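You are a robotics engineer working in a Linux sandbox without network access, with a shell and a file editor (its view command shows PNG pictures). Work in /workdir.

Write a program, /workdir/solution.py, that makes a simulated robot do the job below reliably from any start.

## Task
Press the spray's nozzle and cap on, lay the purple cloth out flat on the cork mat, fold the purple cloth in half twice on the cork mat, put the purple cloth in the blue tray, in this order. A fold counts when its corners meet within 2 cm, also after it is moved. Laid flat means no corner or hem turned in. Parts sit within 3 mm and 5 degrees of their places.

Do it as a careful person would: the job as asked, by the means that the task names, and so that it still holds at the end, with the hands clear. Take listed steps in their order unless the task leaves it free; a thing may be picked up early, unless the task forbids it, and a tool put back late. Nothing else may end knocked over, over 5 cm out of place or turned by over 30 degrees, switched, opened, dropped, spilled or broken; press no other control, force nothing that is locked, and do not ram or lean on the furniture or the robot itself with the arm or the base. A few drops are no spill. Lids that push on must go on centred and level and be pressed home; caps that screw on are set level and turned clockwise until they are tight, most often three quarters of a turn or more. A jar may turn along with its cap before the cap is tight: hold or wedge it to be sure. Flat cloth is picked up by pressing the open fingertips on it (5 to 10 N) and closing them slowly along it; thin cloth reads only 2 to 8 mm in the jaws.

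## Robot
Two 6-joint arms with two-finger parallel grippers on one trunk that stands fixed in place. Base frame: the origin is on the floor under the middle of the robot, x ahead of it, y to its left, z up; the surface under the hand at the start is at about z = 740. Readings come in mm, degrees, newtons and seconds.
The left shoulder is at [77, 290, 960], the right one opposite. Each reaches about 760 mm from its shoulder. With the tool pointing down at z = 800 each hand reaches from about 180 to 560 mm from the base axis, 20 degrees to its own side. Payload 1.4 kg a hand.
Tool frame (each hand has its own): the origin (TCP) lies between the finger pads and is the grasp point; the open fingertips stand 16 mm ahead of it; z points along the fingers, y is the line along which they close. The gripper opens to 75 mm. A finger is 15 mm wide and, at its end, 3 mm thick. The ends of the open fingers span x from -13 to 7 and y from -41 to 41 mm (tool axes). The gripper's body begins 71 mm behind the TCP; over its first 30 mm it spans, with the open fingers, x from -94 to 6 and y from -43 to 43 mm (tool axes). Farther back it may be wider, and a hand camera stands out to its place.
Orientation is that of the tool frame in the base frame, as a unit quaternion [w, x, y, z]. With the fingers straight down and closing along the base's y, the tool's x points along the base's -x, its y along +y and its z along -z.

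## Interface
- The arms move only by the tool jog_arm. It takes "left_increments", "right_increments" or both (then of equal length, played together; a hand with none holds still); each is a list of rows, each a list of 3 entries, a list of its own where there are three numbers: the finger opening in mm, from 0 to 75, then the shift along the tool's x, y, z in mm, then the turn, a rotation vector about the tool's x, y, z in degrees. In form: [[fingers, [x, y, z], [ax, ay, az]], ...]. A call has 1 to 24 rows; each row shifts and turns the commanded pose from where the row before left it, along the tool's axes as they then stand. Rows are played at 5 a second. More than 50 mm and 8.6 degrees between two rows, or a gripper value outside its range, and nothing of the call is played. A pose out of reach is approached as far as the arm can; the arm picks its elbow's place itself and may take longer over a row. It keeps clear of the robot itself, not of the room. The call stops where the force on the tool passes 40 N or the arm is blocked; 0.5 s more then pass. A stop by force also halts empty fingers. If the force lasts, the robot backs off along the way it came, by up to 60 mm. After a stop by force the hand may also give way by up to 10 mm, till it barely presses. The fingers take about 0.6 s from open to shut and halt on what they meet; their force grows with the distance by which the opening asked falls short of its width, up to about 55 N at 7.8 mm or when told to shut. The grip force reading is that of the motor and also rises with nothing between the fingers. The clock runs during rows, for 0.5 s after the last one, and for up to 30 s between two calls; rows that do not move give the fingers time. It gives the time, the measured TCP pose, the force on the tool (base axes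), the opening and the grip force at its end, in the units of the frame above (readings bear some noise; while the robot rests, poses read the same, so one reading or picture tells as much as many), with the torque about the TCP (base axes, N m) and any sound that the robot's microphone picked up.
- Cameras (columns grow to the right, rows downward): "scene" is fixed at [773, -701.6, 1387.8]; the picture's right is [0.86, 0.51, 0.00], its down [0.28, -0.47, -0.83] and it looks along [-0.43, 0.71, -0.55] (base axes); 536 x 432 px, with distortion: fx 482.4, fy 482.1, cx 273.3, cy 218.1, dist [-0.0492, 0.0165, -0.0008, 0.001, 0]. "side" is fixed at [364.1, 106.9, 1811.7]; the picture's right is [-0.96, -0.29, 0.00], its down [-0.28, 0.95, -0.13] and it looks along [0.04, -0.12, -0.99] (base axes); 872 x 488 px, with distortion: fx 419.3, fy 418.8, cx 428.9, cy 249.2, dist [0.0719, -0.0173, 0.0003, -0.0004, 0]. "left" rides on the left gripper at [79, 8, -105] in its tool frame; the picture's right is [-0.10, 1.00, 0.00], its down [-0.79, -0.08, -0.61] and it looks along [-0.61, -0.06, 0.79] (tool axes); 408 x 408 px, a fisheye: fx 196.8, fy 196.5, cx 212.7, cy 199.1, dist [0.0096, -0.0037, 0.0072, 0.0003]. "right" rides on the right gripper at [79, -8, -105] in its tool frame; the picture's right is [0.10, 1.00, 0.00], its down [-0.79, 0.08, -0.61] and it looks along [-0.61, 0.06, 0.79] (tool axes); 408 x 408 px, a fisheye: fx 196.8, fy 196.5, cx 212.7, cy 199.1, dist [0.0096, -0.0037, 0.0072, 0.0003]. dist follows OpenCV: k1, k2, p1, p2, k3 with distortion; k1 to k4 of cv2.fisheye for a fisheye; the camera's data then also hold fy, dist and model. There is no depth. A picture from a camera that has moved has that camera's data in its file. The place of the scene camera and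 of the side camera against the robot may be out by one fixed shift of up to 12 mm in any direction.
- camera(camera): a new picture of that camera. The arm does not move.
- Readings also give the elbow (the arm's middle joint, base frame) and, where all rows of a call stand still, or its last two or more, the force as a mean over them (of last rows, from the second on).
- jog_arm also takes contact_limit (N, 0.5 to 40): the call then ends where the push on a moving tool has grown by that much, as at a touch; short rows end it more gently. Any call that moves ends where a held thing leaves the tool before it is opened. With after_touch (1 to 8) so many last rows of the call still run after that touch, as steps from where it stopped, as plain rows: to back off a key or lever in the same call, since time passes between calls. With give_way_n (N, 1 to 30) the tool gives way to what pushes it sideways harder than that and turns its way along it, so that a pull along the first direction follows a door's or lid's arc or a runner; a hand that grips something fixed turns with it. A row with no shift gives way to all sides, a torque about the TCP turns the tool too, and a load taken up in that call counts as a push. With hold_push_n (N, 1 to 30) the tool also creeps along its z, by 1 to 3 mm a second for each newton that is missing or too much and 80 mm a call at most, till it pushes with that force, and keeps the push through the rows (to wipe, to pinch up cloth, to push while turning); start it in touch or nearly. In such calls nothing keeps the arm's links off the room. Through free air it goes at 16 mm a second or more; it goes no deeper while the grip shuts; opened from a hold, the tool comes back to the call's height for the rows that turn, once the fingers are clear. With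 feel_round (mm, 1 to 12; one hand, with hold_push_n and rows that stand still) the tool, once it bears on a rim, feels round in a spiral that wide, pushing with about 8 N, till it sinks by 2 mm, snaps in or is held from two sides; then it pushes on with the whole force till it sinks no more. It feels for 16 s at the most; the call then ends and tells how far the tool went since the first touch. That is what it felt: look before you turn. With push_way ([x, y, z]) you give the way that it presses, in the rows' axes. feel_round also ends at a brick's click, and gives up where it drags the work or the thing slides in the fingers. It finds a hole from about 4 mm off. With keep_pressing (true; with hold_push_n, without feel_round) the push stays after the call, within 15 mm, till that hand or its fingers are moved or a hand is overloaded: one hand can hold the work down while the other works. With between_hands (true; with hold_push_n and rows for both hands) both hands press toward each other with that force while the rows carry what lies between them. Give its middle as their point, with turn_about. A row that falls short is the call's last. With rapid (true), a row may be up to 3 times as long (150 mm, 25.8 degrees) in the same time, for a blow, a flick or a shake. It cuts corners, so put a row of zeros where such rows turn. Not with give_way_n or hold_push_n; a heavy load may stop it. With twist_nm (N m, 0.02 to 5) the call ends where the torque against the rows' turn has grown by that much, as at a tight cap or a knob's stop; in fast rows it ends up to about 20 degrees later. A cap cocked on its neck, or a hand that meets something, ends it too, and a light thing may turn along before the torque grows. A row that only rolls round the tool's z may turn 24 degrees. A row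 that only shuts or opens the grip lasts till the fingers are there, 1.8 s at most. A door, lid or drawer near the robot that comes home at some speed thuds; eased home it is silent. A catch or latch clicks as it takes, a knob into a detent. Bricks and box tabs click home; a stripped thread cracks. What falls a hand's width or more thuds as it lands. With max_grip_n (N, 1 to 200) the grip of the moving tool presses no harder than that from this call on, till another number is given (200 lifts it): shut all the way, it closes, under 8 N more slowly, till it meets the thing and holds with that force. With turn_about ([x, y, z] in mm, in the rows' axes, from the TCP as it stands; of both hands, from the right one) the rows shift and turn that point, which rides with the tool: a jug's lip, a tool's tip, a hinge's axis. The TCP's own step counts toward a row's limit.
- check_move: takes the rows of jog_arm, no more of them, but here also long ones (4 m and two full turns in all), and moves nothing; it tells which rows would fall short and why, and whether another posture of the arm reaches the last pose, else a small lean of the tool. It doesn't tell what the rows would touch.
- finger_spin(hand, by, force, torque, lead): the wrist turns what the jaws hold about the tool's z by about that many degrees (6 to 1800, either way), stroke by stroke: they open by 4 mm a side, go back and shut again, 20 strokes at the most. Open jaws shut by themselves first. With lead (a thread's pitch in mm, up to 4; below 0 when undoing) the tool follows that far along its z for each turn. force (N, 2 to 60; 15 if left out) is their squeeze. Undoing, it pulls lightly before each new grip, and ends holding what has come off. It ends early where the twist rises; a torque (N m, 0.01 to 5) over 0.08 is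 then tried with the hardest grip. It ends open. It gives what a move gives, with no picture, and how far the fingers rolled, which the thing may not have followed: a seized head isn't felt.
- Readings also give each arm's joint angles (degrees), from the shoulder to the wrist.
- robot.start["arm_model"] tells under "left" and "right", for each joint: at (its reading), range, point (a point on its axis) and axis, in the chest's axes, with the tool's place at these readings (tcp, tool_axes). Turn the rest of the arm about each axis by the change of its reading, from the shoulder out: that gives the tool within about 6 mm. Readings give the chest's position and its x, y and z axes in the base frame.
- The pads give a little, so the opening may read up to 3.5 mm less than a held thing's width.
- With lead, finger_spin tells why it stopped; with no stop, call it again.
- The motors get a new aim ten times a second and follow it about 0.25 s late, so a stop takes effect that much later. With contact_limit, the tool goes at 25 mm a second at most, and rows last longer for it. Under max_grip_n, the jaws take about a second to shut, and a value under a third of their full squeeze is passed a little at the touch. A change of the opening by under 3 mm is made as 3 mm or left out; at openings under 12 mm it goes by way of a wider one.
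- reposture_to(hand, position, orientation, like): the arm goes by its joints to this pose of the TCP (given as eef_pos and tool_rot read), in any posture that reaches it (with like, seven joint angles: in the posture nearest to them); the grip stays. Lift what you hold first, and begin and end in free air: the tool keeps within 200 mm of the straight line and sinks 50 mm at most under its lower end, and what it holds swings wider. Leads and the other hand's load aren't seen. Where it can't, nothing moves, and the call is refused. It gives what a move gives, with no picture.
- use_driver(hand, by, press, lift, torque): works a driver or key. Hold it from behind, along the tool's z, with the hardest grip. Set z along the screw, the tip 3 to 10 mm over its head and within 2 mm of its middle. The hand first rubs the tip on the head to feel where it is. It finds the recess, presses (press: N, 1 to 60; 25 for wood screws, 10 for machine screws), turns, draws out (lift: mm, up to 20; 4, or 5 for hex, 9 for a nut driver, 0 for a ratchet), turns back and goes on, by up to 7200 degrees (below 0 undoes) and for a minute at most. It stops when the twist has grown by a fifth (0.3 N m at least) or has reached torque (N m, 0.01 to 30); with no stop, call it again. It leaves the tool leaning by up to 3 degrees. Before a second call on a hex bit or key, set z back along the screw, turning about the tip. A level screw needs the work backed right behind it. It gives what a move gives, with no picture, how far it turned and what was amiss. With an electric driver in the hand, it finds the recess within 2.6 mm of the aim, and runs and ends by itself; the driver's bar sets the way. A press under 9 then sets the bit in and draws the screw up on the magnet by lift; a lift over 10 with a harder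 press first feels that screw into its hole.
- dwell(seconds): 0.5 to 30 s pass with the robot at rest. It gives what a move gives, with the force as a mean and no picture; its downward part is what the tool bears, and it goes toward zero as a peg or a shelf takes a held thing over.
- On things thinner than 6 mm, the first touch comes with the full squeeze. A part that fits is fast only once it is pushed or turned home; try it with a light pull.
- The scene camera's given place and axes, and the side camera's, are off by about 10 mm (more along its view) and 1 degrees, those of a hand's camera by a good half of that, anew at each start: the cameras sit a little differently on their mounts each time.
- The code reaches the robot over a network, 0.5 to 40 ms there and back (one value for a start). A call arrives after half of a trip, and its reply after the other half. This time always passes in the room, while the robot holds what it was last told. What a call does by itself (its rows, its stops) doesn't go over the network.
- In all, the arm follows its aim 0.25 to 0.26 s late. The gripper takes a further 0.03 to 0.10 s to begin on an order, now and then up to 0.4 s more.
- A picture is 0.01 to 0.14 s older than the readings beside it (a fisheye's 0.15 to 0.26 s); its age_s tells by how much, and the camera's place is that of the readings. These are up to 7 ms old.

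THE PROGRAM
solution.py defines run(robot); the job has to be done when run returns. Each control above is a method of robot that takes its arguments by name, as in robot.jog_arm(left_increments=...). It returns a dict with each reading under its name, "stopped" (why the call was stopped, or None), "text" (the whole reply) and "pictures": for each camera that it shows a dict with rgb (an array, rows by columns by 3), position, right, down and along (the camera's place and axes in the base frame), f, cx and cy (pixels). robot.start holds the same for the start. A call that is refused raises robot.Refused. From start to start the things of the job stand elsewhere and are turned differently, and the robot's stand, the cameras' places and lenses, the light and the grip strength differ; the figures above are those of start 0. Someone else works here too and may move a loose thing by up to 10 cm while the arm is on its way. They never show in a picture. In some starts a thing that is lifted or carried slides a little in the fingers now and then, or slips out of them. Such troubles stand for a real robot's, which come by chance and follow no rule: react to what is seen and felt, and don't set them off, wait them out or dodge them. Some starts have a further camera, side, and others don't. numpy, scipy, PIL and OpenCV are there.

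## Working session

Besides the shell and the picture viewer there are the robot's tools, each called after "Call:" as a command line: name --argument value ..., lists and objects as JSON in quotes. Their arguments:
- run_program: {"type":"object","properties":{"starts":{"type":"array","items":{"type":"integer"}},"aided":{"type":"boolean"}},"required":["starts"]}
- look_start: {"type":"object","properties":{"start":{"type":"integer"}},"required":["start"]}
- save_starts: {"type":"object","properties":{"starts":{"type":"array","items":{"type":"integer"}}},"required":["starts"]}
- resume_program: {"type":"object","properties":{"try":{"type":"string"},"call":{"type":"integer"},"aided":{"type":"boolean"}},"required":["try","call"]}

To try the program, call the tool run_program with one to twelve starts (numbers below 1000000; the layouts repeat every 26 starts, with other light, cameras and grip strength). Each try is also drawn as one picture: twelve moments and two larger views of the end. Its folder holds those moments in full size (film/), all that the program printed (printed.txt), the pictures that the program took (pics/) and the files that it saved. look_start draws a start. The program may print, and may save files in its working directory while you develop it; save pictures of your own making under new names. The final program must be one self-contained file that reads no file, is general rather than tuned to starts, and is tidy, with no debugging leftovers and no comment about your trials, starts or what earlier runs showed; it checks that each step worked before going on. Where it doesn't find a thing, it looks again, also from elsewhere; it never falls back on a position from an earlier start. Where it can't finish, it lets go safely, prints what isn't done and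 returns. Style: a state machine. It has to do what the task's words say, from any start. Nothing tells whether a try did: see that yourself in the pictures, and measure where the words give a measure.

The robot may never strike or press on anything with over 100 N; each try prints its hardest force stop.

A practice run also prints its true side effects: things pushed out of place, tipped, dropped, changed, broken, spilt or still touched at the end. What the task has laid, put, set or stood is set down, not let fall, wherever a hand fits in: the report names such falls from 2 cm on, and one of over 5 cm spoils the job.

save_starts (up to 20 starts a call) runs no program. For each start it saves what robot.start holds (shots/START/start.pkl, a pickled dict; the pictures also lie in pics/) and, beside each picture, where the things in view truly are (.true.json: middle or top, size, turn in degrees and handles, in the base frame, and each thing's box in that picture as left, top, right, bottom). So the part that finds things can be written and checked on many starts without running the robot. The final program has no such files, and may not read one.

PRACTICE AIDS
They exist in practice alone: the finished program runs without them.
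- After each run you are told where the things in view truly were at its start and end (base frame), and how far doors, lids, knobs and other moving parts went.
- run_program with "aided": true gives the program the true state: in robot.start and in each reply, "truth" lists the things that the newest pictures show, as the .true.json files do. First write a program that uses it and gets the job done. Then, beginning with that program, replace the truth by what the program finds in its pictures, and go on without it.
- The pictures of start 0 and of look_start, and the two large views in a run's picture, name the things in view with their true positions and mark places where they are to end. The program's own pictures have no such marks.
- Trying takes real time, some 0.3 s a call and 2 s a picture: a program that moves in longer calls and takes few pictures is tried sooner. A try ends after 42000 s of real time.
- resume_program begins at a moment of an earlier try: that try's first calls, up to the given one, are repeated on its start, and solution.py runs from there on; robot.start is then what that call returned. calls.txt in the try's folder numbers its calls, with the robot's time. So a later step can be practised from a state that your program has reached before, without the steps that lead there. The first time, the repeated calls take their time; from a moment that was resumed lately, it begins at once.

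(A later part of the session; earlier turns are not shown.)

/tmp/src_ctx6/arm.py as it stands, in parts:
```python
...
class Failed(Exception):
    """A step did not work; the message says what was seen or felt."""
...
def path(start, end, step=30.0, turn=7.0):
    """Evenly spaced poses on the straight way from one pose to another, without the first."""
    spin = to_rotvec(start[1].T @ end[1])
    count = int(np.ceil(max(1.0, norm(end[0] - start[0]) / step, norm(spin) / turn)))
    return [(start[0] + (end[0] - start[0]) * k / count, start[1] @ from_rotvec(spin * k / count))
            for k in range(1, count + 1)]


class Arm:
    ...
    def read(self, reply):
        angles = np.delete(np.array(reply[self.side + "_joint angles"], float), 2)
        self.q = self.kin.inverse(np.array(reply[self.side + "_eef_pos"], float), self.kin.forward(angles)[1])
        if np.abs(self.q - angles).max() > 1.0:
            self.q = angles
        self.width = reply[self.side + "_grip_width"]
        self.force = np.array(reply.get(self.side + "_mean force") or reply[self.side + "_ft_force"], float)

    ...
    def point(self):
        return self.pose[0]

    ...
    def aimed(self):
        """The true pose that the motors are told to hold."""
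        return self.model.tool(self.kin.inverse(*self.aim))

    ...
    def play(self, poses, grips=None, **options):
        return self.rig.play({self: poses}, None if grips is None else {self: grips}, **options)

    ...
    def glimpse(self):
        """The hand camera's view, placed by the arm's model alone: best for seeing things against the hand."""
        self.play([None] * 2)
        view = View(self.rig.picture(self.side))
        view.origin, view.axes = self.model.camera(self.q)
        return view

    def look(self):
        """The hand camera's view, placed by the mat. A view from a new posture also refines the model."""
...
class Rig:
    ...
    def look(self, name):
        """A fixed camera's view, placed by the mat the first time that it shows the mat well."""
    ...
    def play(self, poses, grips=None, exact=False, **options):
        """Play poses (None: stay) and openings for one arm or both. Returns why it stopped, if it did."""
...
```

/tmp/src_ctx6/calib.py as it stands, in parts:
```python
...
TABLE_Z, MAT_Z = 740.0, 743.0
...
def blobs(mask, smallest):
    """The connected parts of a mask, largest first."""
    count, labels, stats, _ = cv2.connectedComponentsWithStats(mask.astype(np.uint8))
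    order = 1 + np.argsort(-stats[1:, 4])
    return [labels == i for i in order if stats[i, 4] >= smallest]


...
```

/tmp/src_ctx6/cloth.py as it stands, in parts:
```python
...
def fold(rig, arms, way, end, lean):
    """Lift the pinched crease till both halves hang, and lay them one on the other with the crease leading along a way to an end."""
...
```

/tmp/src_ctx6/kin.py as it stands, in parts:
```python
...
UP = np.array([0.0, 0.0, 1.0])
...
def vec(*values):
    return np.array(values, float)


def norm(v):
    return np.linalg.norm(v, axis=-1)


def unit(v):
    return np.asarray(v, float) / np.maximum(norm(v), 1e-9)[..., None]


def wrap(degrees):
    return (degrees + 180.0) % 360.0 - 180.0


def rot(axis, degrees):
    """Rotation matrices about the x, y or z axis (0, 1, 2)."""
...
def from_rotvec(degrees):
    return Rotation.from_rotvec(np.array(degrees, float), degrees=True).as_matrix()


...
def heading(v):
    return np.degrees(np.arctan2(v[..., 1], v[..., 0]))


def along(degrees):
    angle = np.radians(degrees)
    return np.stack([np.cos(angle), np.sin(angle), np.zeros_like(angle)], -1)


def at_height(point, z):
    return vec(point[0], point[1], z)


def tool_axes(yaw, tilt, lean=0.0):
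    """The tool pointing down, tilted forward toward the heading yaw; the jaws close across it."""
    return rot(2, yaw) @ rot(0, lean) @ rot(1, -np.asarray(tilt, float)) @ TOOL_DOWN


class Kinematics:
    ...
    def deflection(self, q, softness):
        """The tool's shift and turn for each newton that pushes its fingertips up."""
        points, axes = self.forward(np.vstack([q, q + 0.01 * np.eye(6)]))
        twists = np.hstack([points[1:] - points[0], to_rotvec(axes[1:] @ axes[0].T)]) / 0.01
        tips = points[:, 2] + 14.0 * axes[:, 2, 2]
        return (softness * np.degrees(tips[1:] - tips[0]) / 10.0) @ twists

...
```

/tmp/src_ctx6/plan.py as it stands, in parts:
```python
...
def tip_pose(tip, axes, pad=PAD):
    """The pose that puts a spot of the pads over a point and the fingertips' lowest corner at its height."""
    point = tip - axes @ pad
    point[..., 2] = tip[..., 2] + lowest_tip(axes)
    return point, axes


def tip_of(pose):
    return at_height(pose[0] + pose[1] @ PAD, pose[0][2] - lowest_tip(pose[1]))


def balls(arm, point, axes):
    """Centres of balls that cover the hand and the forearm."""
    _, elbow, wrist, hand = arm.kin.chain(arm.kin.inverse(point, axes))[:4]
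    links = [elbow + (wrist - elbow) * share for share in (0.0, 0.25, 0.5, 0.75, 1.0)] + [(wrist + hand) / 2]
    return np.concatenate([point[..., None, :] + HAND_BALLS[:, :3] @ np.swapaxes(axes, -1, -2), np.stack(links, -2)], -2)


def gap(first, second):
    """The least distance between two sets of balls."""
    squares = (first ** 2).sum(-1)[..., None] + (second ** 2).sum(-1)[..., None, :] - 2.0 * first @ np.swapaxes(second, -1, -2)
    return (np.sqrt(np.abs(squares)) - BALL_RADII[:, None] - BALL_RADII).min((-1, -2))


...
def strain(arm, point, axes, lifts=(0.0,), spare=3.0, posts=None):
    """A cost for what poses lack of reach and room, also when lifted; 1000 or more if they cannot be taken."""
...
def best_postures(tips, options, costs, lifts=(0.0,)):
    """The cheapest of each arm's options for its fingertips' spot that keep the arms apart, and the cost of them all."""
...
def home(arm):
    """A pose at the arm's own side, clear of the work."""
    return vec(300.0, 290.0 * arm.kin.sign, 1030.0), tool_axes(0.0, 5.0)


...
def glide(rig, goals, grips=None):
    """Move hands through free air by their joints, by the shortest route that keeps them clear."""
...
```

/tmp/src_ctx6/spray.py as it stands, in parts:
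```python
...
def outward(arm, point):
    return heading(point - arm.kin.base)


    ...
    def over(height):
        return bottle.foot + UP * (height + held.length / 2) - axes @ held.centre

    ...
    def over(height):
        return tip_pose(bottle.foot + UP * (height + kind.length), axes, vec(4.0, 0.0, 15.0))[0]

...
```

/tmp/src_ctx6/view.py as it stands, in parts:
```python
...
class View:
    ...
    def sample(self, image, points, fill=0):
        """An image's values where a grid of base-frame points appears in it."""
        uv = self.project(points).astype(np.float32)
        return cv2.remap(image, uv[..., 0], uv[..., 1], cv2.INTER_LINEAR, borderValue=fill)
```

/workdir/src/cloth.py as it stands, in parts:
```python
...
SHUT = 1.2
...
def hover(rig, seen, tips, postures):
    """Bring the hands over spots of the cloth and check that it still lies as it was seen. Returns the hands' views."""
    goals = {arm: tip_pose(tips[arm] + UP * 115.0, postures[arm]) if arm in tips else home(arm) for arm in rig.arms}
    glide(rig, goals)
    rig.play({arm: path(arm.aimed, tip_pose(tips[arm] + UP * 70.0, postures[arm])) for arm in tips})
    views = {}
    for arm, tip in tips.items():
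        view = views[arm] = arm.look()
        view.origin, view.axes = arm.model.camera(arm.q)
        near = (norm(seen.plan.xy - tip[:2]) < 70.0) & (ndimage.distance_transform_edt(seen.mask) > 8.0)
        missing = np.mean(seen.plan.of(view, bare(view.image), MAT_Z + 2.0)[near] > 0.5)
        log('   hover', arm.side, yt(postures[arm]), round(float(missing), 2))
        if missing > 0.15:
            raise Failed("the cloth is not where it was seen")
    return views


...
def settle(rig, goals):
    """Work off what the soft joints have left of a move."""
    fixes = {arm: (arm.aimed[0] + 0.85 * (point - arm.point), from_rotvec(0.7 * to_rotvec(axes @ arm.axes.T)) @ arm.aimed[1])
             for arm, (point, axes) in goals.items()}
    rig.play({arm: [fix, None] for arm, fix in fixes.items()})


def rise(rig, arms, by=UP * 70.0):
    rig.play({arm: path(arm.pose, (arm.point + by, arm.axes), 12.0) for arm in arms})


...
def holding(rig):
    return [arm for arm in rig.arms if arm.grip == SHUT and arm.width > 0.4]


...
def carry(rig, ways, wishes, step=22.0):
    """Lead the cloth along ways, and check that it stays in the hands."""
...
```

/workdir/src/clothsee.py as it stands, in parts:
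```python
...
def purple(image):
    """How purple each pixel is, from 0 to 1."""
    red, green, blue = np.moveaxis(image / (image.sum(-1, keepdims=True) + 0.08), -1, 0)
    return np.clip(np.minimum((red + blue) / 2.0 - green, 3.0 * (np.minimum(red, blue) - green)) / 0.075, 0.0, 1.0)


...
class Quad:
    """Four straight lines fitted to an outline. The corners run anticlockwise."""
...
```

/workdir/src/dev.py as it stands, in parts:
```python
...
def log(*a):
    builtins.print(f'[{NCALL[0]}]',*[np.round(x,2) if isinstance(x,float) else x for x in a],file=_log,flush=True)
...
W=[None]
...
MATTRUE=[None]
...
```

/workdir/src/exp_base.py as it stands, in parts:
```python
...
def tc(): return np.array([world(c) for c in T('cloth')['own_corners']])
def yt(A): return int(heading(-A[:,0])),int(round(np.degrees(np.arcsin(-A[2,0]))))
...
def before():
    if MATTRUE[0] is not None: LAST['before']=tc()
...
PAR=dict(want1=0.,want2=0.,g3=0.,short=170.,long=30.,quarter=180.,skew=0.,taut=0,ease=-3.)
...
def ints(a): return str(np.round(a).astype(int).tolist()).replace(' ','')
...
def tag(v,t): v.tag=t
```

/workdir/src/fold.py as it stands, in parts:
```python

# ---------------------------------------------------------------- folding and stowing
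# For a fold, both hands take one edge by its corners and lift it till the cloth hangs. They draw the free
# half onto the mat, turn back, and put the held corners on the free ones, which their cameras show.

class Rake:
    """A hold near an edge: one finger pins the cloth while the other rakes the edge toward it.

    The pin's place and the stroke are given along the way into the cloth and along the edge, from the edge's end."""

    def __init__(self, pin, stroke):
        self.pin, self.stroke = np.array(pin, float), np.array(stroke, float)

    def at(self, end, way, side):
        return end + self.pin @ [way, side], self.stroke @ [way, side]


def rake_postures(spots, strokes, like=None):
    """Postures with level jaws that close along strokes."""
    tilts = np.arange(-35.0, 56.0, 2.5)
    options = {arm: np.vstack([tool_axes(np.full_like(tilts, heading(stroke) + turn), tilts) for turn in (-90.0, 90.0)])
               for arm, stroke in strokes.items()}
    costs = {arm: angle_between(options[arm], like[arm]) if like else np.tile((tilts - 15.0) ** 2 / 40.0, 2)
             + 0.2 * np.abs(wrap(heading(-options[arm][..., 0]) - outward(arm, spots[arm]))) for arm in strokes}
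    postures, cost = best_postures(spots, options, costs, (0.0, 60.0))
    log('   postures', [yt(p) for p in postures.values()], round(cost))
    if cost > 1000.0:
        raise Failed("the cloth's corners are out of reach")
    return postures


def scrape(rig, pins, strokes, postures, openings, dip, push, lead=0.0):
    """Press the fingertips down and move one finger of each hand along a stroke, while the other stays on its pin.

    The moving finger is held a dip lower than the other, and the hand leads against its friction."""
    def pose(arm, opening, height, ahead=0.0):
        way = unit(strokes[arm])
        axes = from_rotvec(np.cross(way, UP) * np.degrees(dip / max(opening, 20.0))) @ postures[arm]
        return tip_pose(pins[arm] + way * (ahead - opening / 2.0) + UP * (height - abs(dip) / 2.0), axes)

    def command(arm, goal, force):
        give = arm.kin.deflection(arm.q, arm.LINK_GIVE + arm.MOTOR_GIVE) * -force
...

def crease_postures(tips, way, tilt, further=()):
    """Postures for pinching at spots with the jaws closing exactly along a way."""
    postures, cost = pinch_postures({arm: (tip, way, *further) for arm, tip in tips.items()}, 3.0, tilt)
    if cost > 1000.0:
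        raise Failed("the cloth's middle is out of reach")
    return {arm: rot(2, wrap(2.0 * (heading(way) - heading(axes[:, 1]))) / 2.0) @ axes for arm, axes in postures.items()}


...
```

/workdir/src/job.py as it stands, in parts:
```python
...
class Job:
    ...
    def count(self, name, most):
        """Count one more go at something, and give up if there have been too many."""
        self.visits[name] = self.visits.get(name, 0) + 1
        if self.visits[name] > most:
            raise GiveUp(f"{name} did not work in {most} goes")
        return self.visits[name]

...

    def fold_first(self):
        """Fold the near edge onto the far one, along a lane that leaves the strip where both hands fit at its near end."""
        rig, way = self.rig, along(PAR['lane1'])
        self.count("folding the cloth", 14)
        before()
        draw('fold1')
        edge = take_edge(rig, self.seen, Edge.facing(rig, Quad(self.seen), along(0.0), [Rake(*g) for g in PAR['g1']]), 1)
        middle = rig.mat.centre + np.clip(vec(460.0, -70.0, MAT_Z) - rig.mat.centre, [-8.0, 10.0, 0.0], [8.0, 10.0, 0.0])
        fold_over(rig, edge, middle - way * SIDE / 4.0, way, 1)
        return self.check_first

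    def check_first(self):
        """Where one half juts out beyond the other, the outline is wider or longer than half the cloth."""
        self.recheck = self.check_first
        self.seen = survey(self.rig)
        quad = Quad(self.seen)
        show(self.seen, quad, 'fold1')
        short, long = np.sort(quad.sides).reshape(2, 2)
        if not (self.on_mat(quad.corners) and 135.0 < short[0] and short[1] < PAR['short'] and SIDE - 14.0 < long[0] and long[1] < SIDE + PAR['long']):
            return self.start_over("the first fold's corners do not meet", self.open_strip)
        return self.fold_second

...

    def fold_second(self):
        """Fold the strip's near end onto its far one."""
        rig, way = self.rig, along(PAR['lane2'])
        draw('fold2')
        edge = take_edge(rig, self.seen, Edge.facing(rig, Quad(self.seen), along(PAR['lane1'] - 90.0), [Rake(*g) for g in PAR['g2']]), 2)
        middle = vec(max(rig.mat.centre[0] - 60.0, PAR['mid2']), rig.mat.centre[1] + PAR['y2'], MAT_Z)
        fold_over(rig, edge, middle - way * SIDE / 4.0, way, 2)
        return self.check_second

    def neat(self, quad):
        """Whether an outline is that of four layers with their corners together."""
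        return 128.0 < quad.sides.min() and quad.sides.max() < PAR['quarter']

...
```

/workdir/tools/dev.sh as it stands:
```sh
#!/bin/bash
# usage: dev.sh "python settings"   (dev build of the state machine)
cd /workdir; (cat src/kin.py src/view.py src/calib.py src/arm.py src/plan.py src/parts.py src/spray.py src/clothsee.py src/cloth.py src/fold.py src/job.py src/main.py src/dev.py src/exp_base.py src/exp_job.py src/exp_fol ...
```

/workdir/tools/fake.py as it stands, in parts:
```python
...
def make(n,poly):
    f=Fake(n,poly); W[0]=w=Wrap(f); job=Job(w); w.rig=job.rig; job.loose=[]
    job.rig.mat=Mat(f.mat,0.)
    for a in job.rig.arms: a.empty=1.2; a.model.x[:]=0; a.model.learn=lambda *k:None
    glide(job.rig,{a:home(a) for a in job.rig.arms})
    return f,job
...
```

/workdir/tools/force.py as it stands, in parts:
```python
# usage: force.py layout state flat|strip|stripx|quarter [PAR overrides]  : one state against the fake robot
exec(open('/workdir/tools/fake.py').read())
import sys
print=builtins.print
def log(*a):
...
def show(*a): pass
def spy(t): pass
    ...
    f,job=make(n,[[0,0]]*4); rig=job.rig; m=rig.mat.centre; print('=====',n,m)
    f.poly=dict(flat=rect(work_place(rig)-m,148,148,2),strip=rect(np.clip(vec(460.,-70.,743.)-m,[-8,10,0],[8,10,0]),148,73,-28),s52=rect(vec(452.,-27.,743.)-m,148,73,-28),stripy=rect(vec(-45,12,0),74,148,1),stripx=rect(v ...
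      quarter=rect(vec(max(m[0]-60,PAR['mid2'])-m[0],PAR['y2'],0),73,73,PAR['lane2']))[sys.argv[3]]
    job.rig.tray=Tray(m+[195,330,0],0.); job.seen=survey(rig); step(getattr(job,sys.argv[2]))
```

```bash
cd /workdir; cp src/fold.py src/fold_slay.py; cp src/job.py src/job_slay.py
python3 - <<'E'
s=open('src/fold.py').read()
tail=s[s.index('def crease_postures'):]
head='''

# ---------------------------------------------------------------- folding and stowing
# For a fold, the hands take two corners by their edges, lead them over an arc and lay them on the other two.

class Hold:
    """A corner of the cloth, from which one edge runs along a way and the other to a side.

    To take it, one finger pins the cloth while the other rakes the edge that lies across the way toward it."""

    DEPTH, OUTSIDE = 24.0, 10.0

    def __init__(self, quad, way, side, inset=14.0):
        axis = np.abs(unit(quad.ways) @ way).argmax() % 2
        line = unit(quad.ways[axis] - quad.ways[axis + 2])
        self.way = line * np.sign(line @ way)
        self.side = np.cross(UP, self.way) * np.sign(np.cross(UP, self.way) @ side)
        self.corner, self.inset = quad.corners[(quad.corners @ (self.way + self.side)).argmin()], inset

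    @property
    def pin(self):
        return self.corner + self.way * self.DEPTH + self.side * self.inset

    def sight(self, view):
        """Put the corner where a view from close by shows it."""
        steps = np.arange(-70.0, 90.0)
        grid = at_height(self.corner, MAT_Z + 2.0) + steps[:, None, None] * self.way + steps[None, :, None] * self.side
        patches = blobs(ndimage.binary_opening(view.sample(purple(view.image), grid) > 0.5, iterations=2), 600)
        if not patches:
            raise Failed("the cloth's corner is not to be seen")
        cells = np.argwhere(patches[0])
        tip, edges = cells[cells.sum(1).argmin()], []
        for axis in (0, 1):
            lines = np.arange(tip[1 - axis] + 10, min(tip[1 - axis] + 45, len(steps)))
            edges.append(np.median(patches[0].argmax(axis)[lines]) if len(lines) else tip[axis])
        onward, aside = (tip + edges) / 2.0 + steps[0] - 0.5
        self.corner = self.corner + onward * self.way + aside * self.side
        tag(view, 'corner'); log('   corner', ints([onward, aside]), 'gap', round(norm(cells - edges).min()), at_corner(self))


def rake_postures(holds):
    """Postures with level jaws that close along the holds' ways."""
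    tilts = np.arange(-35.0, 56.0, 2.5)
    options = {arm: np.vstack([tool_axes(np.full_like(tilts, heading(hold.way) + turn), tilts) for turn in (-90.0, 90.0)])
               for arm, hold in holds.items()}
    costs = {arm: np.tile((tilts - 15.0) ** 2 / 40.0, 2) + 0.2 * np.abs(wrap(heading(-options[arm][..., 0]) - outward(arm, hold.pin)))
             for arm, hold in holds.items()}
    spots = {arm: hold.pin - hold.way * hold.DEPTH * 0.7 for arm, hold in holds.items()}
    postures, cost = best_postures(spots, options, costs, (0.0, 60.0))
    log('   postures', [yt(p) for p in postures.values()], round(cost))
    if cost > 1000.0:
        raise Failed("the cloth's corners are out of reach")
    return spots, postures


def rake(rig, holds, postures, dip, push, last=SHUT):
    """Press the fingertips down, the raking one a dip lower, and shut the jaws toward the pins.

    The hand leads against the finger's friction, and presses less as the jaws come together."""
    def pose(arm, opening, height, ahead=0.0, share=1.0):
        way = holds[arm].way
        axes = from_rotvec(np.cross(way, UP) * np.degrees(share * dip / max(opening, 16.0))) @ postures[arm]
        return tip_pose(holds[arm].pin + way * (ahead - opening / 2.0) + UP * (height - dip / 2.0), axes)

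    def command(arm, goal, force):
        give = arm.kin.deflection(arm.q, arm.LINK_GIVE + arm.MOTOR_GIVE) * -force
        (point, axes), (aim, aim_axes) = hovers[arm], arm.aimed
        return goal[0] + aim - point + give[:3], from_rotvec(give[3:]) @ aim_axes @ axes.T @ goal[1]

    first = max(hold.DEPTH + hold.OUTSIDE for hold in holds.values())
    hovers = {arm: pose(arm, first, 12.0) for arm in holds}
    rig.play({arm: path(arm.aimed, hovers[arm], 15.0) + [None] for arm in holds}, dict.fromkeys(holds, [first]))
    for _ in range(2):
        settle(rig, hovers)
    rows = [(first, height, 0.0, 1.0, push * share) for height, share in zip([6.0] + [2.0] * 5, (0.0, 0.0, 0.5, 1.0, 1.0, 1.0))]
    for k, opening in enumerate(np.linspace(first, last, 10)[1:]):
        share = np.interp(opening, (4.0, 16.0), (0.25, 1.0))
        rows.append((opening, 2.0, 2.0 * min(k + 1, 3) * share, share, push * share))
    rig.play({arm: [command(arm, pose(arm, *row[:4]), row[4]) for row in rows] + [None] * 3 for arm in holds},
             dict.fromkeys(holds, [row[0] for row in rows]), exact=True, max_grip_n=200.0)
    log('   rake', [(arm.side[0], ints(rot(2, -heading(h.way)) @ (tip_of(arm.pose) - h.pin)), arm.width, round(arm.force[2])) for arm, h in holds.items()])


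def take(rig, seen, holds, layers):
    """Look at corners from close by and take them, each with so many layers."""
    spots, postures = rake_postures(holds)
    for arm, view in hover(rig, seen, spots, postures).items():
        holds[arm].sight(view)
    rake(rig, holds, postures, PAR['dips'][layers - 1], PAR['pushes'][layers - 1])
    held('taken', holds)


def let_fall(rig, ways, opening, sweep):
    """Open the jaws so that no finger sinks or goes back, and draw them on along ways, which lays the held edges over."""
    def pose(arm, width, onward):
        (point, axes), way = arm.aimed, ways[arm]
        return point + way * (onward + abs(axes[:, 1] @ way) * width / 2.0) + UP * abs(axes[2, 1]) * width / 2.0, axes

    rows = [(width, 0.0) for width in np.linspace(SHUT, opening, 6)[1:]] + [(opening, sweep * k / 6.0) for k in range(7)]
    rig.play({arm: [pose(arm, *row) for row in rows] for arm in ways}, dict.fromkeys(ways, [row[0] for row in rows]))
    rise(rig, list(ways), UP * 50.0)


def curl(rig, seen, arm, hold):
    """Turn an edge up a little, so that it will later ride up the raking finger from under another layer."""
    take(rig, seen, {arm: hold}, 1)
    rise(rig, [arm], UP * PAR['curl_h'])
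    let_fall(rig, {arm: -hold.way}, 30.0, 0.0)
    lying('curled', {arm: hold})


def arc(rig, starts, ends, postures, stages, step=16.0):
    """Lead the hands through stages: shares of the ways from starts to ends, and heights."""
    carry(rig, {arm: [starts[arm] + (ends[arm] - starts[arm]) * share + UP * height for share, height in stages] for arm in starts},
          {arm: [postures[arm]] * len(stages) for arm in starts}, step)


def fold_away(rig, holds, goals, pull):
    """Draw the cloth nearer by its held near corners, and lay these on the far ones."""
    def ends():
        return {arm: goal.pin - goal.way * PAR['overs'][0] for arm, goal in goals.items()}

    postures = {arm: tool_axes(heading(-arm.axes[:, 0]), 15.0) for arm in holds}
    first = {arm: at_height(tip_of(arm.pose), MAT_Z) for arm in holds}
    back = -sum(hold.way for hold in holds.values()) / 2.0
    level = np.clip(min(point[0] for point in first.values()) - PAR['nearest'], 0.0, pull)
    starts, height = {arm: point + back * level for arm, point in first.items()}, np.interp(pull - level, (0.0, 20.0, 90.0), (22.0, 70.0, 160.0))
    arc(rig, first, starts, postures, [(0.03, 22.0), (0.35, 22.0), (0.7, 22.0), (1.0, 22.0), (1.0, height)], 14.0)
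    for goal in goals.values():
        goal.corner = goal.corner + back * max(pull - 8.0, 0.0)
    held('pulled', holds); lying('far', goals, False)
    arc(rig, starts, ends(), postures, [(0.04, max(35.0, height)), (0.2, max(70.0, height)), (0.42, max(115.0, height)), (0.6, 98.0), (0.74, 70.0)])
    for arm, goal in goals.items():
        goal.sight(arm.glimpse())
    height = PAR['hx'][0]
    arc(rig, starts, ends(), postures, [(0.9, height + 22.0), (1.0, height)], 10.0)
    settle(rig, {arm: tip_pose(end + UP * height, arm.aimed[1]) for arm, end in ends().items()})
    lying('down', goals, False)
    let_fall(rig, {arm: -goal.way for arm, goal in goals.items()}, *PAR['fall'][0])
    lying('laid', goals)


def leaning(axes, way, degrees):
    """A posture leaned so that the hand's body leads along a way."""
    return from_rotvec(np.cross(UP, way) * degrees) @ axes


def fold_across(rig, seen, holds, goals):
    """Lay the left end of the once folded cloth on its right end.

    The right hand takes the two loose corners and goes ahead, leaning, which leaves room for the left one at the crease."""
    def ends():
        return {arm: goal.pin - goal.way * PAR['overs'][1 + (arm is left)] for arm, goal in goals.items()}

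    def go(stages, step=14.0):
        ways = {arm: [starts[arm] + (ends()[arm] - starts[arm]) * row[k][0] + UP * row[k][1] + holds[arm].side * row[k][2] for row in stages]
                for k, arm in enumerate((right, left)) if k < len(stages[0])}
        carry(rig, ways, {arm: [leaning(upright[arm], way, row[k][3]) for row in stages] for k, arm in enumerate(ways)}, step)

    left, right = rig.arms
    way = holds[right].way
    take(rig, seen, {right: holds[right]}, 2)
    starts, upright = {right: at_height(tip_of(right.pose), MAT_Z)}, {right: tool_axes(heading(way) + 90.0, yt(right.axes)[1])}
    go(PAR['lead_in'])
    held('led', {right: holds[right]})
    take(rig, seen, {left: holds[left]}, 3)
    starts[left], upright[left] = at_height(tip_of(left.pose), MAT_Z), tool_axes(heading(way) + 90.0, yt(left.axes)[1])
    go(PAR['arc2'][:2]); held('apex', holds)
    go(PAR['arc2'][2:4]); held('late', holds)
    goals[right].sight(right.glimpse())
    go(PAR['arc2'][4:], 10.0)
    settle(rig, {arm: tip_pose(ends()[arm] + UP * PAR['arc2'][-1][k][1], arm.aimed[1]) for k, arm in enumerate((right, left))})
    lying('down', goals, False)
    let_fall(rig, {right: way}, *PAR['fall'][1])
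    lying('T laid', {right: goals[right]})
    glide(rig, {right: home(right)})
    carry(rig, {left: [tip_of(left.aimed)]}, {left: [upright[left]]})
    let_fall(rig, {left: way}, *PAR['fall'][2])
    lying('laid', goals, False)


'''
open('src/fold.py','w').write(head+tail)
s=open('src/job.py').read()
a=s.index('    def fold_first(self):'); b=s.index('    def check_first(self):')
s=s[:a]+'''    def fold_first(self):
        """Fold the near edge onto the far one, and leave the strip at the near side of the mat."""
        rig, quad = self.rig, Quad(self.seen)
        self.count("folding the cloth", 14)
        before()
        holds, goals = ({arm: Hold(quad, along(way), along(-90.0 * arm.kin.sign)) for arm in rig.arms} for way in (0.0, 180.0))
        if PAR['curl']:
            curl(rig, self.seen, self.left, Hold(quad, along(-90.0), along(180.0), PAR['curl']))
            goals[self.left].corner += 0
        take(rig, self.seen, holds, 1)
        fold_away(rig, holds, goals, max(quad.corners[:, 0].max() - max(rig.mat.centre[0] - 18.0, PAR['far']), 0.0))
        return self.check_first

'''+s[b:]
a=s.index('    def fold_second(self):'); b=s.index('    def neat(self')
s=s[:a]+'''    def fold_second(self):
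        """Fold the strip's left end onto its right one."""
        quad, sides = Quad(self.seen), {self.left: along(0.0), self.right: along(180.0)}
        holds, goals = ({arm: Hold(quad, along(way), side, PAR['insets'][arm is self.right]) for arm, side in sides.items()} for way in (-90.0, 90.0))
        for each in (holds, goals):
            each[self.left].DEPTH, each[self.right].DEPTH = PAR['depths']
        fold_across(self.rig, self.seen, holds, goals)
        return self.check_second

'''+s[b:]
open('src/job.py','w').write(s)
s=open('src/cloth.py').read()
s=s.replace("if arm in tips else home(arm) for arm in rig.arms}\n    glide(rig, goals)","if arm in tips else home(arm)\n             for arm in rig.arms if arm not in holding(rig)}\n    glide(rig, goals)")
open('src/cloth.py','w').write(s)
E
cat > src/exp_fold3.py <<'E'

PAR.update(dips=(1.3,2.2,2.6),pushes=(7.,9.,9.),curl=18.,curl_h=8.,nearest=235.,far=450.,overs=(5.,4.,4.),hx=(18.,),fall=((40.,20.),(22.,35.),(40.,20.)),insets=(14.,18.),depths=(31.,25.),
  lead_in=[[(.02,20.,2.,5.)],[(.12,45.,10.,25.)],[(.24,62.,22.,40.)]],
  arc2=[[(.27,70.,10.,40.),(.03,30.,0.,-10.)],[(.5,112.,4.,45.),(.36,105.,4.,-10.)],[(.66,92.,3.,45.),(.56,100.,3.,-15.)],[(.76,68.,2.,45.),(.7,80.,2.,-20.)],
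        [(.9,34.,0.,45.),(.88,46.,0.,-20.)],[(1.,14.,0.,45.),(1.,28.,0.,-20.)]])
def at_corner(hold, e=None):
    if MATTRUE[0] is None: return ''
    C = tc(); e = hold.corner if e is None else e
    d = np.column_stack([(C - e) @ hold.way, (C - e) @ hold.side, C[:, 2] - e[2]]); return ' '.join(f'{i}:{ints(d[i])}' for i in range(4) if norm(d[i]) < 80)
def ytl(A):
    L=np.degrees(np.arcsin(A[2,1])); return yt(A)+(int(round(L)),)
def lying(tag, holds, pic=True):
    if MATTRUE[0] is None: return log('   ',tag,*[ytl(a.axes) for a in holds])
    W[0].rig.look('scene').tag = tag
    for a in holds:
        if pic and globals().get('HANDS'): a.glimpse().tag = tag
    log('   ', tag, *[f'{a.side[0]} w{a.width} {ytl(a.axes)} ' + at_corner(h) for a, h in holds.items()])
def held(tag, holds):
    if MATTRUE[0] is None: return log('   ',tag,*[ytl(a.axes) for a in holds],round(gap(*[balls(a,*a.pose) for a in W[0].rig.arms])) if W[0] else '')
    W[0].rig.look('scene').tag = tag
    log('   ', tag, *[f'{a.side[0]} w{a.width} {ytl(a.axes)} ' + at_corner(h, tip_of(a.pose)) for a, h in holds.items()])
def draw(*a): pass
E
cat tools/fake.py; grep -n "^W\b\|^W=\|W =" src/dev.py
```

```text
# kinematic stand-in robot with a flat painted cloth, for catching code errors and unreachable plans
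exec(open('/workdir/tools/ck.py').read())
class Fake:
    class Refused(Exception): pass
    def __init__(s,n,poly):
        s.start=pickle.load(open(f'/workdir/shots/{n}/start.pkl','rb')); s.start.pop('truth',None)
        import json
        s.mat=np.array([t for t in json.load(open(f'/workdir/shots/{n}/pics/000_scene.true.json'))['things'] if 'cork' in t['name']][0]['top'])
        s.poly=poly; s.t=0; s.kin={};s.pose={};s.mount={};s.w={}; s.bad=0
        for a in('left','right'):
            s.kin[a]=Kinematics(s.start['arm_model'][a],s.start['chest position'])
            s.pose[a]=s.kin[a].forward(np.delete(np.array(s.start[a+'_joint angles']),2)); v=_View(s.start['pictures'][a])
            p,A=s.pose[a]; s.mount[a]=A.T@(v.origin-p),A.T@v.axes; s.w[a]=75.
    def jog_arm(s,**k):
        for a in s.kin:
            for g,d,r in k.get(a+'_increments',[]):
                assert norm(np.array(d))<=50 and norm(np.array(r))<=8.6
                p,A=s.pose[a]; s.pose[a]=p+A@d,A@from_rotvec(r); s.w[a]=max(g,2.5) if s.pose[a][0][2]<800 or s.w[a]==2.5 else g
                m=s.kin[a].margin(s.kin[a].inverse(*s.pose[a]))
                if m<-2 and s.bad<s.t: s.bad=s.t+20; print('   FAKE out of reach',a,s.pose[a][0],round(m,1))
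            if 'hold_push_n' in k and a+'_increments' in k: s.pose[a]=tip_pose(at_height(tip_of(s.pose[a]),745),s.pose[a][1])
        s.t+=.5+.2*max(len(k.get(a+'_increments',[])) for a in s.kin)
        r=dict(t=s.t,stopped=None,text='')
        for a in s.kin:
            r.update({a+'_joint angles':np.insert(s.kin[a].inverse(*s.pose[a]),2,0),a+'_eef_pos':s.pose[a][0],a+'_grip_width':s.w[a],a+'_ft_force':[0,0,0]})
        return r
    def camera(s,camera):
        pic=dict(s.start['pictures'][camera])
        if camera in s.kin:
            p,A=s.pose[camera]; R=A@s.mount[camera][1]; pic.update(position=p+A@s.mount[camera][0],right=R[:,0],down=R[:,1],along=R[:,2])
        v=_View(pic); h,w=v.image.shape[:2]; P=v.on_plane(np.stack(np.meshgrid(np.arange(0,w,.5)-.25,np.arange(0,h,.5)-.25),-1),743)[...,:2]-s.mat[:2]
        im=np.full(P.shape[:2]+(3,),190,np.uint8); im[(np.abs(P)<MAT_HALF).all(-1)]=(170,122,78)
        for poly,col in ((np.array([[85,220],[305,220],[305,440],[85,440]]),(60,110,180)),(np.array(s.poly),(150,110,195))):
            M=np.zeros((1600,1600),np.uint8); cv2.fillPoly(M,[np.int32(poly[:,::-1]+800)],1); I=np.clip(np.round(P+800),0,1599).astype(int); im[M[I[...,0],I[...,1]]>0]=col
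        pic['rgb']=cv2.resize(im,(w,h),interpolation=cv2.INTER_AREA); return dict(pictures={camera:pic})
def make(n,poly):
    f=Fake(n,poly); W[0]=w=Wrap(f); job=Job(w); w.rig=job.rig; job.loose=[]
    job.rig.mat=Mat(f.mat,0.)
    for a in job.rig.arms: a.empty=1.2; a.model.x[:]=0; a.model.learn=lambda *k:None
    glide(job.rig,{a:home(a) for a in job.rig.arms})
    return f,job
def step(state):
    t=time.process_time()
    try: nxt=state()
    except Failed as e: print('FAILED',state.__name__,e); return None
    print('>>',state.__name__,'->',nxt and nxt.__name__,'cpu',round(time.process_time()-t,1)); return nxt
os.chdir('/tmp')
32:W=[None]
```

```bash
cd /workdir; sed -i "s/stripy=rect(vec(-45,12,0),74,148,1)/stripy=rect(vec(max(m[0]-18,PAR['far'])-74-m[0],PAR.get('ys',-22),0),74,146,1)/; s/PAR\['mid2'\]/440/; s/PAR\['y2'\]/50/; s/PAR\['lane2'\]/0/" tools/force.py; tools/dev.sh "$(cat /tmp/fl)"; tools/py tools/force.py 3,10,18,2,1 fold_second stripy 2>&1 | grep -v "corner\|rake" | cut -c1-150 | head -70
```

```text
===== 3 [488. -20. 743.]
   postures [(0, 25)] 11
    taken (1, 24, -2) 148
    led (-15, 18, 40) 276
   postures [(0, 15)] 8
    taken (1, 15, -2) 5
    apex (8, 13, -30) (-16, 17, 45) 60
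    late (6, 14, -20) (-1, 7, 47) 64
    down (6, 14, -20) (-4, 16, 55)
    T laid (-4, 16, 55)
   FAKE out of reach left [ 335.  -196.1  841.2] -2.6
    laid (3, 15, -10) (0, 5, 0)
>> fold_second -> check_second cpu 1.5
===== 10 [538. -20. 743.]
   postures [(0, 35)] 18
    taken (2, 34, -2) 159
    led (-22, 25, 40) 282
   postures [(0, 15)] 7
    taken (1, 15, -2) 6
    apex (3, 15, -10) (-12, 12, 57) 62
    late (6, 14, -20) (-13, 21, 55) 63
    down (8, 13, -30) (-13, 21, 55)
    T laid (-13, 21, 55)
   FAKE out of reach left [ 384.1 -176.4  791.4] -2.6
    laid (3, 15, -10) (0, 5, 0)
>> fold_second -> check_second cpu 1.5
===== 18 [438.  30. 743.]
   postures [(0, 35)] 20
    taken (2, 34, -2) 96
    led (-22, 25, 40) 222
   postures [(0, 15)] 7
    taken (1, 15, -2) 6
    apex (3, 15, -10) (-12, 12, 57) 62
    late (6, 14, -20) (-13, 21, 55) 62
    down (8, 13, -30) (-13, 21, 55)
    T laid (-13, 21, 55)
    laid (0, 15, 0) (0, 5, 0)
>> fold_second -> check_second cpu 1.6
===== 2 [388. -20. 743.]
   postures [(0, 20)] 10
    taken (1, 20, -2) 147
    led (-12, 15, 40) 274
   postures [(0, 15)] 9
    taken (1, 15, -2) 6
    apex (6, 14, -20) (-13, 14, 45) 57
    late (6, 14, -20) (0, 14, 55) 75
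    down (6, 14, -20) (0, 14, 55)
    T laid (0, 14, 55)
   FAKE out of reach left [ 313.9 -175.7  788. ] -2.6
    laid (0, 15, 0) (0, 5, 0)
>> fold_second -> check_second cpu 1.5
===== 1 [538. -70. 743.]
   postures [(0, 25)] 10
    taken (1, 24, -2) 202
    led (-15, 18, 40) 329
   postures [(0, 15)] 8
    taken (1, 15, -2) 6
    apex (8, 13, -30) (-16, 17, 45) 60
    late (6, 14, -20) (-1, 7, 47) 64
    down (6, 14, -20) (-4, 16, 55)
    T laid (-4, 16, 55)
FAILED fold_second there is no clear way for the arms
```

```bash
cd /workdir; cat > /tmp/lead.py <<'E'
exec(open('/workdir/tools/fake.py').read())
print=builtins.print
import itertools
f,job=make(3,[[0,0]]*4); rig=job.rig; T_,C_=rig.right,rig.left; rig.tray=None
x0,y0=470.,104.   # far-left corner
w=along(-90.)
for du,z in ((60,60),(75,45),(90,35),(90,60),(105,30),(105,50),(115,25)):
    v=np.sqrt(max(128**2-(du+24)**2*0-du**2-z**2,0))  # distance of T grip from crease side
    best=[]
    for ct in (0,10,20,30,40):
        bc=[balls(C_,*tip_pose(vec(x0-148+14,y0-o,743.+h),tool_axes(0,ct))) for o,h in ((14,0),(31,0),(14,70))]
        o=[]
        for lean,tt,yaw in itertools.product((30,45,60),(-10,0,10,20,30),(-40,-20,0)):
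            A=leaning(rot(2,yaw)@tool_axes(0,tt),w,lean); p=tip_pose(vec(x0-148+v,y0-24-du,743.+z),A)
            if strain(T_,*p)<1000: b=balls(T_,*p); o.append((int(min(gap(b,c) for c in bc[:2])),int(gap(b,bc[2])),lean,tt,yaw))
        best.append((ct,max(o)))
    print(du,z,int(v),best)
E
tools/py /tmp/lead.py
```

```text
60 60 95 [(0, (27, 61, 60, -10, -40)), (10, (44, 68, 60, -10, -40)), (20, (56, 87, 60, -10, -20)), (30, (69, 104, 60, -10, 0)), (40, (86, 112, 60, -10, 0))]
75 45 93 [(0, (44, 81, 60, -10, -40)), (10, (58, 86, 60, -10, -40)), (20, (69, 106, 60, -10, -20)), (30, (81, 113, 60, -10, -20)), (40, (98, 121, 60, -10, 0))]
90 35 84 [(0, (52, 82, 60, 0, -40)), (10, (63, 114, 60, -10, -20)), (20, (78, 121, 60, -10, -20)), (30, (90, 125, 60, -10, -20)), (40, (101, 131, 60, -10, -20))]
90 60 68 [(0, (42, 90, 60, -10, -40)), (10, (54, 90, 60, -10, -40)), (20, (66, 94, 60, -10, -40)), (30, (80, 100, 60, -10, -40)), (40, (90, 108, 60, -10, -40))]
105 30 66 [(0, (70, 101, 60, 0, -40)), (10, (72, 121, 60, -10, -20)), (20, (83, 126, 60, -10, -20)), (30, (96, 131, 60, -10, -20)), (40, (105, 134, 60, -10, -20))]
105 50 53 [(0, (58, 108, 60, -10, -40)), (10, (68, 108, 60, -10, -40)), (20, (76, 108, 60, -10, -40)), (30, (87, 111, 60, -10, -40)), (40, (99, 116, 60, -10, -40))]
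115 25 50 [(0, (71, 105, 60, 10, -40)), (10, (81, 124, 60, 0, -20)), (20, (88, 127, 60, 0, -20)), (30, (91, 125, 60, -10, 0)), (40, (98, 128, 60, -10, 0))]
```

```bash
cd /workdir; cat > /tmp/lead.py <<'E'
exec(open('/workdir/tools/fake.py').read())
print=builtins.print
import itertools
f,job=make(3,[[0,0]]*4); rig=job.rig; T_,C_=rig.right,rig.left; rig.tray=None
x0,y0=470.,104.   # far-left corner
w=along(-90.)
for du,z in ((60,40),(75,30),(75,45),(90,30),(105,30)):
    v=np.sqrt(max(128**2-du**2-z**2,0))  # distance of T grip from crease side
    for lean in (45,60):
      row=[]
      for tt in (5,15,25):
        o=[]
        for ct in (15,25,35):
            bc=[balls(C_,*tip_pose(vec(x0-148+14,y0-o,743.+h),tool_axes(0,ct))) for o,h in ((10,0),(31,0))]
            A=leaning(tool_axes(0,tt),w,lean); p=tip_pose(vec(x0-148+v,y0-24-du,743.+z),A)
            b=balls(T_,*p); o.append(int(min(gap(b,c) for c in bc)) if strain(T_,*p)<1000 else -99)
        row.append((tt,o))
      print(du,z,int(v),lean,row)
E
tools/py /tmp/lead.py
```

```text
60 40 105 45 [(5, [24, 31, 44]), (15, [17, 17, 25]), (25, [18, 13, 13])]
60 40 105 60 [(5, [49, 54, 62]), (15, [41, 40, 45]), (25, [38, 33, 32])]
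75 30 99 45 [(5, [40, 44, 53]), (15, [36, 34, 37]), (25, [28, 30, 28])]
75 30 99 60 [(5, [59, 69, 74]), (15, [56, 57, 59]), (25, [52, 50, 47])]
75 45 93 45 [(5, [36, 39, 48]), (15, [30, 27, 30]), (25, [24, 21, 18])]
75 45 93 60 [(5, [48, 62, 67]), (15, [45, 49, 50]), (25, [42, 40, 37])]
90 30 85 45 [(5, [53, 55, 59]), (15, [46, 46, 46]), (25, [38, 43, 38])]
90 30 85 60 [(5, [64, 78, 82]), (15, [62, 69, 68]), (25, [60, 63, 57])]
105 30 66 45 [(5, [59, 68, 68]), (15, [55, 62, 58]), (25, [44, 52, 51])]
105 30 66 60 [(5, [71, 80, 91]), (15, [71, 78, 79]), (25, [69, 76, 70])]
```

```bash
cd /workdir; cp src/fold.py src/fold_twohand.py
python3 - <<'E'
s=open('src/fold.py').read()
a=s.index('def fold_across'); b=s.index('def crease_postures')
s=s[:a]+'''def fold_across(rig, arm, hold, goal):
    """Lay the held end of the once folded cloth on its other end.

    The hand swings wide over the first crease, so that the corner hanging from it comes down in its place."""
    def go(stages, step=14.0):
        end = goal.pin - goal.way * PAR['overs'][1]
        carry(rig, {arm: [start + (end - start) * share + hold.side * aside + UP * height for share, aside, height, _, _ in stages]},
              {arm: [leaning(tool_axes(heading(hold.way) + 90.0, first + tilt), hold.way, lean) for *_, lean, tilt in stages]}, step)
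        return end + UP * stages[-1][2]

    start, first = at_height(tip_of(arm.pose), MAT_Z), np.degrees(np.arcsin(-arm.axes[2, 0]))
    for part in PAR['arc2'][:-1]:
        go(part); both('arc', arm, hold, goal)
    goal.sight(arm.glimpse())
    end = go(PAR['arc2'][-1], 10.0)
    settle(rig, {arm: tip_pose(end, arm.aimed[1])})
    lying('down', {arm: goal}, False)
    let_fall(rig, {arm: hold.way}, *PAR['fall'][1])
    lying('laid', {arm: goal})


'''+s[b:]
open('src/fold.py','w').write(s)
s=open('src/job.py').read()
a=s.index('    def fold_second(self):'); b=s.index('    def neat(self')
s=s[:a]+'''    def fold_second(self):
        """Fold the strip's left end onto its right one."""
        hold, goal = (Hold(Quad(self.seen), along(way), along(180.0), PAR['inset']) for way in (-90.0, 90.0))
        hold.DEPTH = goal.DEPTH = PAR['depth2']
        take(self.rig, self.seen, {self.right: hold}, 2)
        fold_across(self.rig, self.right, hold, goal)
        return self.check_second

'''+s[b:]
s=s.replace("            goals[self.left].corner += 0\n","")
open('src/job.py','w').write(s)
E
cat >> src/exp_fold3.py <<'E'
PAR.update(inset=30.,curl=30.,depth2=25.,
  arc2=[[(.02,2.,22.,0.,0.),(.14,20.,80.,10.,5.),(.42,50.,135.,20.,15.)],[(.72,70.,145.,25.,25.),(.92,88.,130.,25.,25.)],[(1.,92.,108.,25.,25.)],[(1.02,55.,92.,30.,15.),(1.01,22.,62.,40.,5.)],[(1.,6.,34.,45.,0.),(1.,0.,14.,45.,0.)]])
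def both(tag, arm, hold, goal):
    if MATTRUE[0] is None: return log('   ',tag,ytl(arm.axes))
    W[0].rig.look('scene').tag = tag
    log('   ', tag, f'w{arm.width}', ytl(arm.axes), at_corner(hold, tip_of(arm.pose)), '|', at_corner(goal))
E
tools/dev.sh "$(cat /tmp/fl);CHECK=('fold_second','stow_cloth');HANDS=1"; tools/py tools/force.py 3,10,18,2,1 fold_second stripy 2>&1 | grep -v "corner\|rake" | cut -c1-150 | tr '\n' ' ' | sed 's/=====/\n/g; s/  */ /g'; tools/py tools/force.py 3,10,18,2,1 fold_first flat 2>&1 | grep -v "corner\|rake" | cut -c1-150 | tr '\n' ' ' | sed 's/=====/\n/g; s/  */ /g'
```

```text
 3 [488. -20. 743.] postures [(0, 22)] 10 taken (1, 22, -2) 147 arc (-13, 34, 20) arc (-23, 42, 25) arc (-23, 42, 25) arc (-17, 20, 40) down (-15, 15, 45) laid (-15, 15, 45) >> fold_second -> check_second cpu 0.6 
 10 [538. -20. 743.] postures [(0, 33)] 16 taken (2, 32, -2) 156 arc (-19, 43, 20) arc (-31, 49, 25) arc (-31, 49, 25) arc (-24, 27, 40) down (-22, 22, 45) laid (-22, 22, 45) >> fold_second -> check_second cpu 0.6 
 18 [438. 30. 743.] postures [(0, 33)] 18 taken (2, 32, -2) 94 arc (-19, 43, 20) arc (-27, 41, 25) arc (-12, 30, 29) arc (-24, 27, 40) down (-22, 22, 45) laid (-22, 22, 45) >> fold_second -> check_second cpu 0.7 
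 2 [388. -20. 743.] postures [(0, 18)] 9 taken (1, 17, -2) 145 arc (-11, 30, 20) arc (-19, 37, 25) arc (-17, 28, 25) arc (-13, 17, 40) down (-11, 12, 45) laid (-11, 12, 45) >> fold_second -> check_second cpu 0.6 
 1 [538. -70. 743.] postures [(0, 22)] 9 taken (1, 22, -2) 200 arc (-13, 34, 20) arc (-23, 42, 25) arc (-23, 42, 25) arc (-17, 20, 40) down (-15, 15, 45) laid (-15, 15, 45) >> fold_second -> check_second cpu 0.6 
 3 [488. -20. 743.] postures [(2, 20)] 5 taken (2, 20, -1) 370 curled (2, 20, -1) postures [(-87, 15), (92, 15)] 24 taken (-88, 15, 1) (92, 15, -1) 130 pulled (-85, 14, -10) (92, 15, 0) 131 far (-85, 14, -10) (92, 15, 0) down (-88, 15, 0) (92, 15, 0) FAKE out of reach right [ 568.7 -138.5 798.2] -2.6 laid (-88, 15, 0) (92, 15, 0) >> fold_first -> check_first cpu 2.5 
 10 [538. -20. 743.] postures [(2, 30)] 10 taken (2, 29, -1) 376 curled (2, 29, -1) postures [(-87, 15), (92, 15)] 25 taken (-88, 15, 1) (92, 15, -1) 131 pulled (-85, 14, -10) (89, 15, 10) 131 far (-85, 14, -10) (89, 15, 10) down (-90, 15, 10) (94, 14, -10) FAKE out of reach right [ 614.3 -138.6 781.2] -2.6 laid (-90, 15, 10) (94, 14, -10) >> fold_first -> check_first cpu 2.7 
 18 [438. 30. 743.] postures [(2, 15)] 4 taken (2, 15, -1) 380 curled (2, 15, -1) postures [(-87, 15), (92, 15)] 23 taken (-88, 15, 1) (92, 15, -1) 129 pulled (-88, 15, 0) (92, 15, 0) 129 far (-88, 15, 0) (92, 15, 0) down (-88, 15, 0) (92, 15, 0) laid (-88, 15, 0) (92, 15, 0) >> fold_first -> check_first cpu 2.3 
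 2 [388. -20. 743.] postures [(2, 15)] 5 taken (2, 15, -1) 351 curled (2, 15, -1) postures [(-87, 7), (92, 15)] 60 taken (-87, 7, 1) (92, 15, -1) 115 pulled (-87, 15, 0) (92, 15, 0) 130 far (-87, 15, 0) (92, 15, 0) down (-87, 15, 0) (92, 15, 0) laid (-87, 15, 0) (92, 15, 0) >> fold_first -> check_first cpu 2.5 
 1 [538. -70. 743.] postures [(2, 35)] 15 taken (2, 34, -1) 331 curled (2, 34, -1) postures [(-87, 15), (92, 15)] 26 taken (-88, 15, 1) (92, 15, -1) 131 pulled (-85, 14, -10) (89, 15, 10) 131 far (-85, 14, -10) (89, 15, 10) down (-90, 15, 10) (94, 14, -10) FAKE out of reach left [598.2 86.2 781.4] -2.6 laid (-90, 15, 10) (94, 14, -10) >> fold_first -> check_first cpu 2.5 
```

Call:
resume_program --try "048_start3" --call 214 --aided true

```text
start 3: the program ran to its end; ended at 433 s after 88 calls; force stops 0; side effects: none; picture: runs/080_start3/film.png
truly, at the start (base frame, mm): screen spray bottle middle [352.0, -407.0, 797.0], turned -98.0 degrees; black spray nozzle middle [435.0, -234.0, 748.0], turned -66.0 degrees; teal spray cap middle [425.0, -281.0, 753.0], turned -25.0 degrees; purple cloth middle [435.0, 336.0, 760.0], its own corners [[512.0, 374.0, 743.0], [502.0, 288.0, 742.0], [373.0, 289.0, 741.0], [401.0, 379.0, 793.0]], 24% lying open; cork mat top [488.0, -20.0, 743.0], turned -90.0 degrees; blue tray top [683.0, 310.0, 744.0], turned -90.0 degrees; new display middle [441.0, -406.0, 755.0], turned -90.0 degrees; cracked display middle [508.0, -557.0, 775.0], turned -90.0 degrees; blue keypad cover middle [508.0, -583.0, 777.0], turned -90.0 degrees; small parts board middle [513.0, -406.0, 746.0], turned -90.0 degrees
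truly, at the end (base frame, mm): screen spray bottle middle [352.0, -407.0, 797.0], turned -98.0 degrees; black spray nozzle middle [435.0, -234.0, 748.0], turned -66.0 degrees; teal spray cap middle [425.0, -281.0, 753.0], turned -25.0 degrees; purple cloth middle [457.0, -121.0, 749.0], its own corners [[566.0, -179.0, 746.0], [567.0, -200.0, 744.0], [504.0, -136.0, 744.0], [490.0, -147.0, 744.0]], 34% lying open; cork mat top [488.0, -20.0, 743.0], turned -90.0 degrees; blue tray top [683.0, 310.0, 744.0], turned -90.0 degrees; new display middle [441.0, -406.0, 755.0], turned -90.0 degrees; small parts board middle [513.0, -406.0, 746.0], turned -90.0 degrees; blue tray middle [683.0, 310.0, 755.0], turned -90.0 degrees
```

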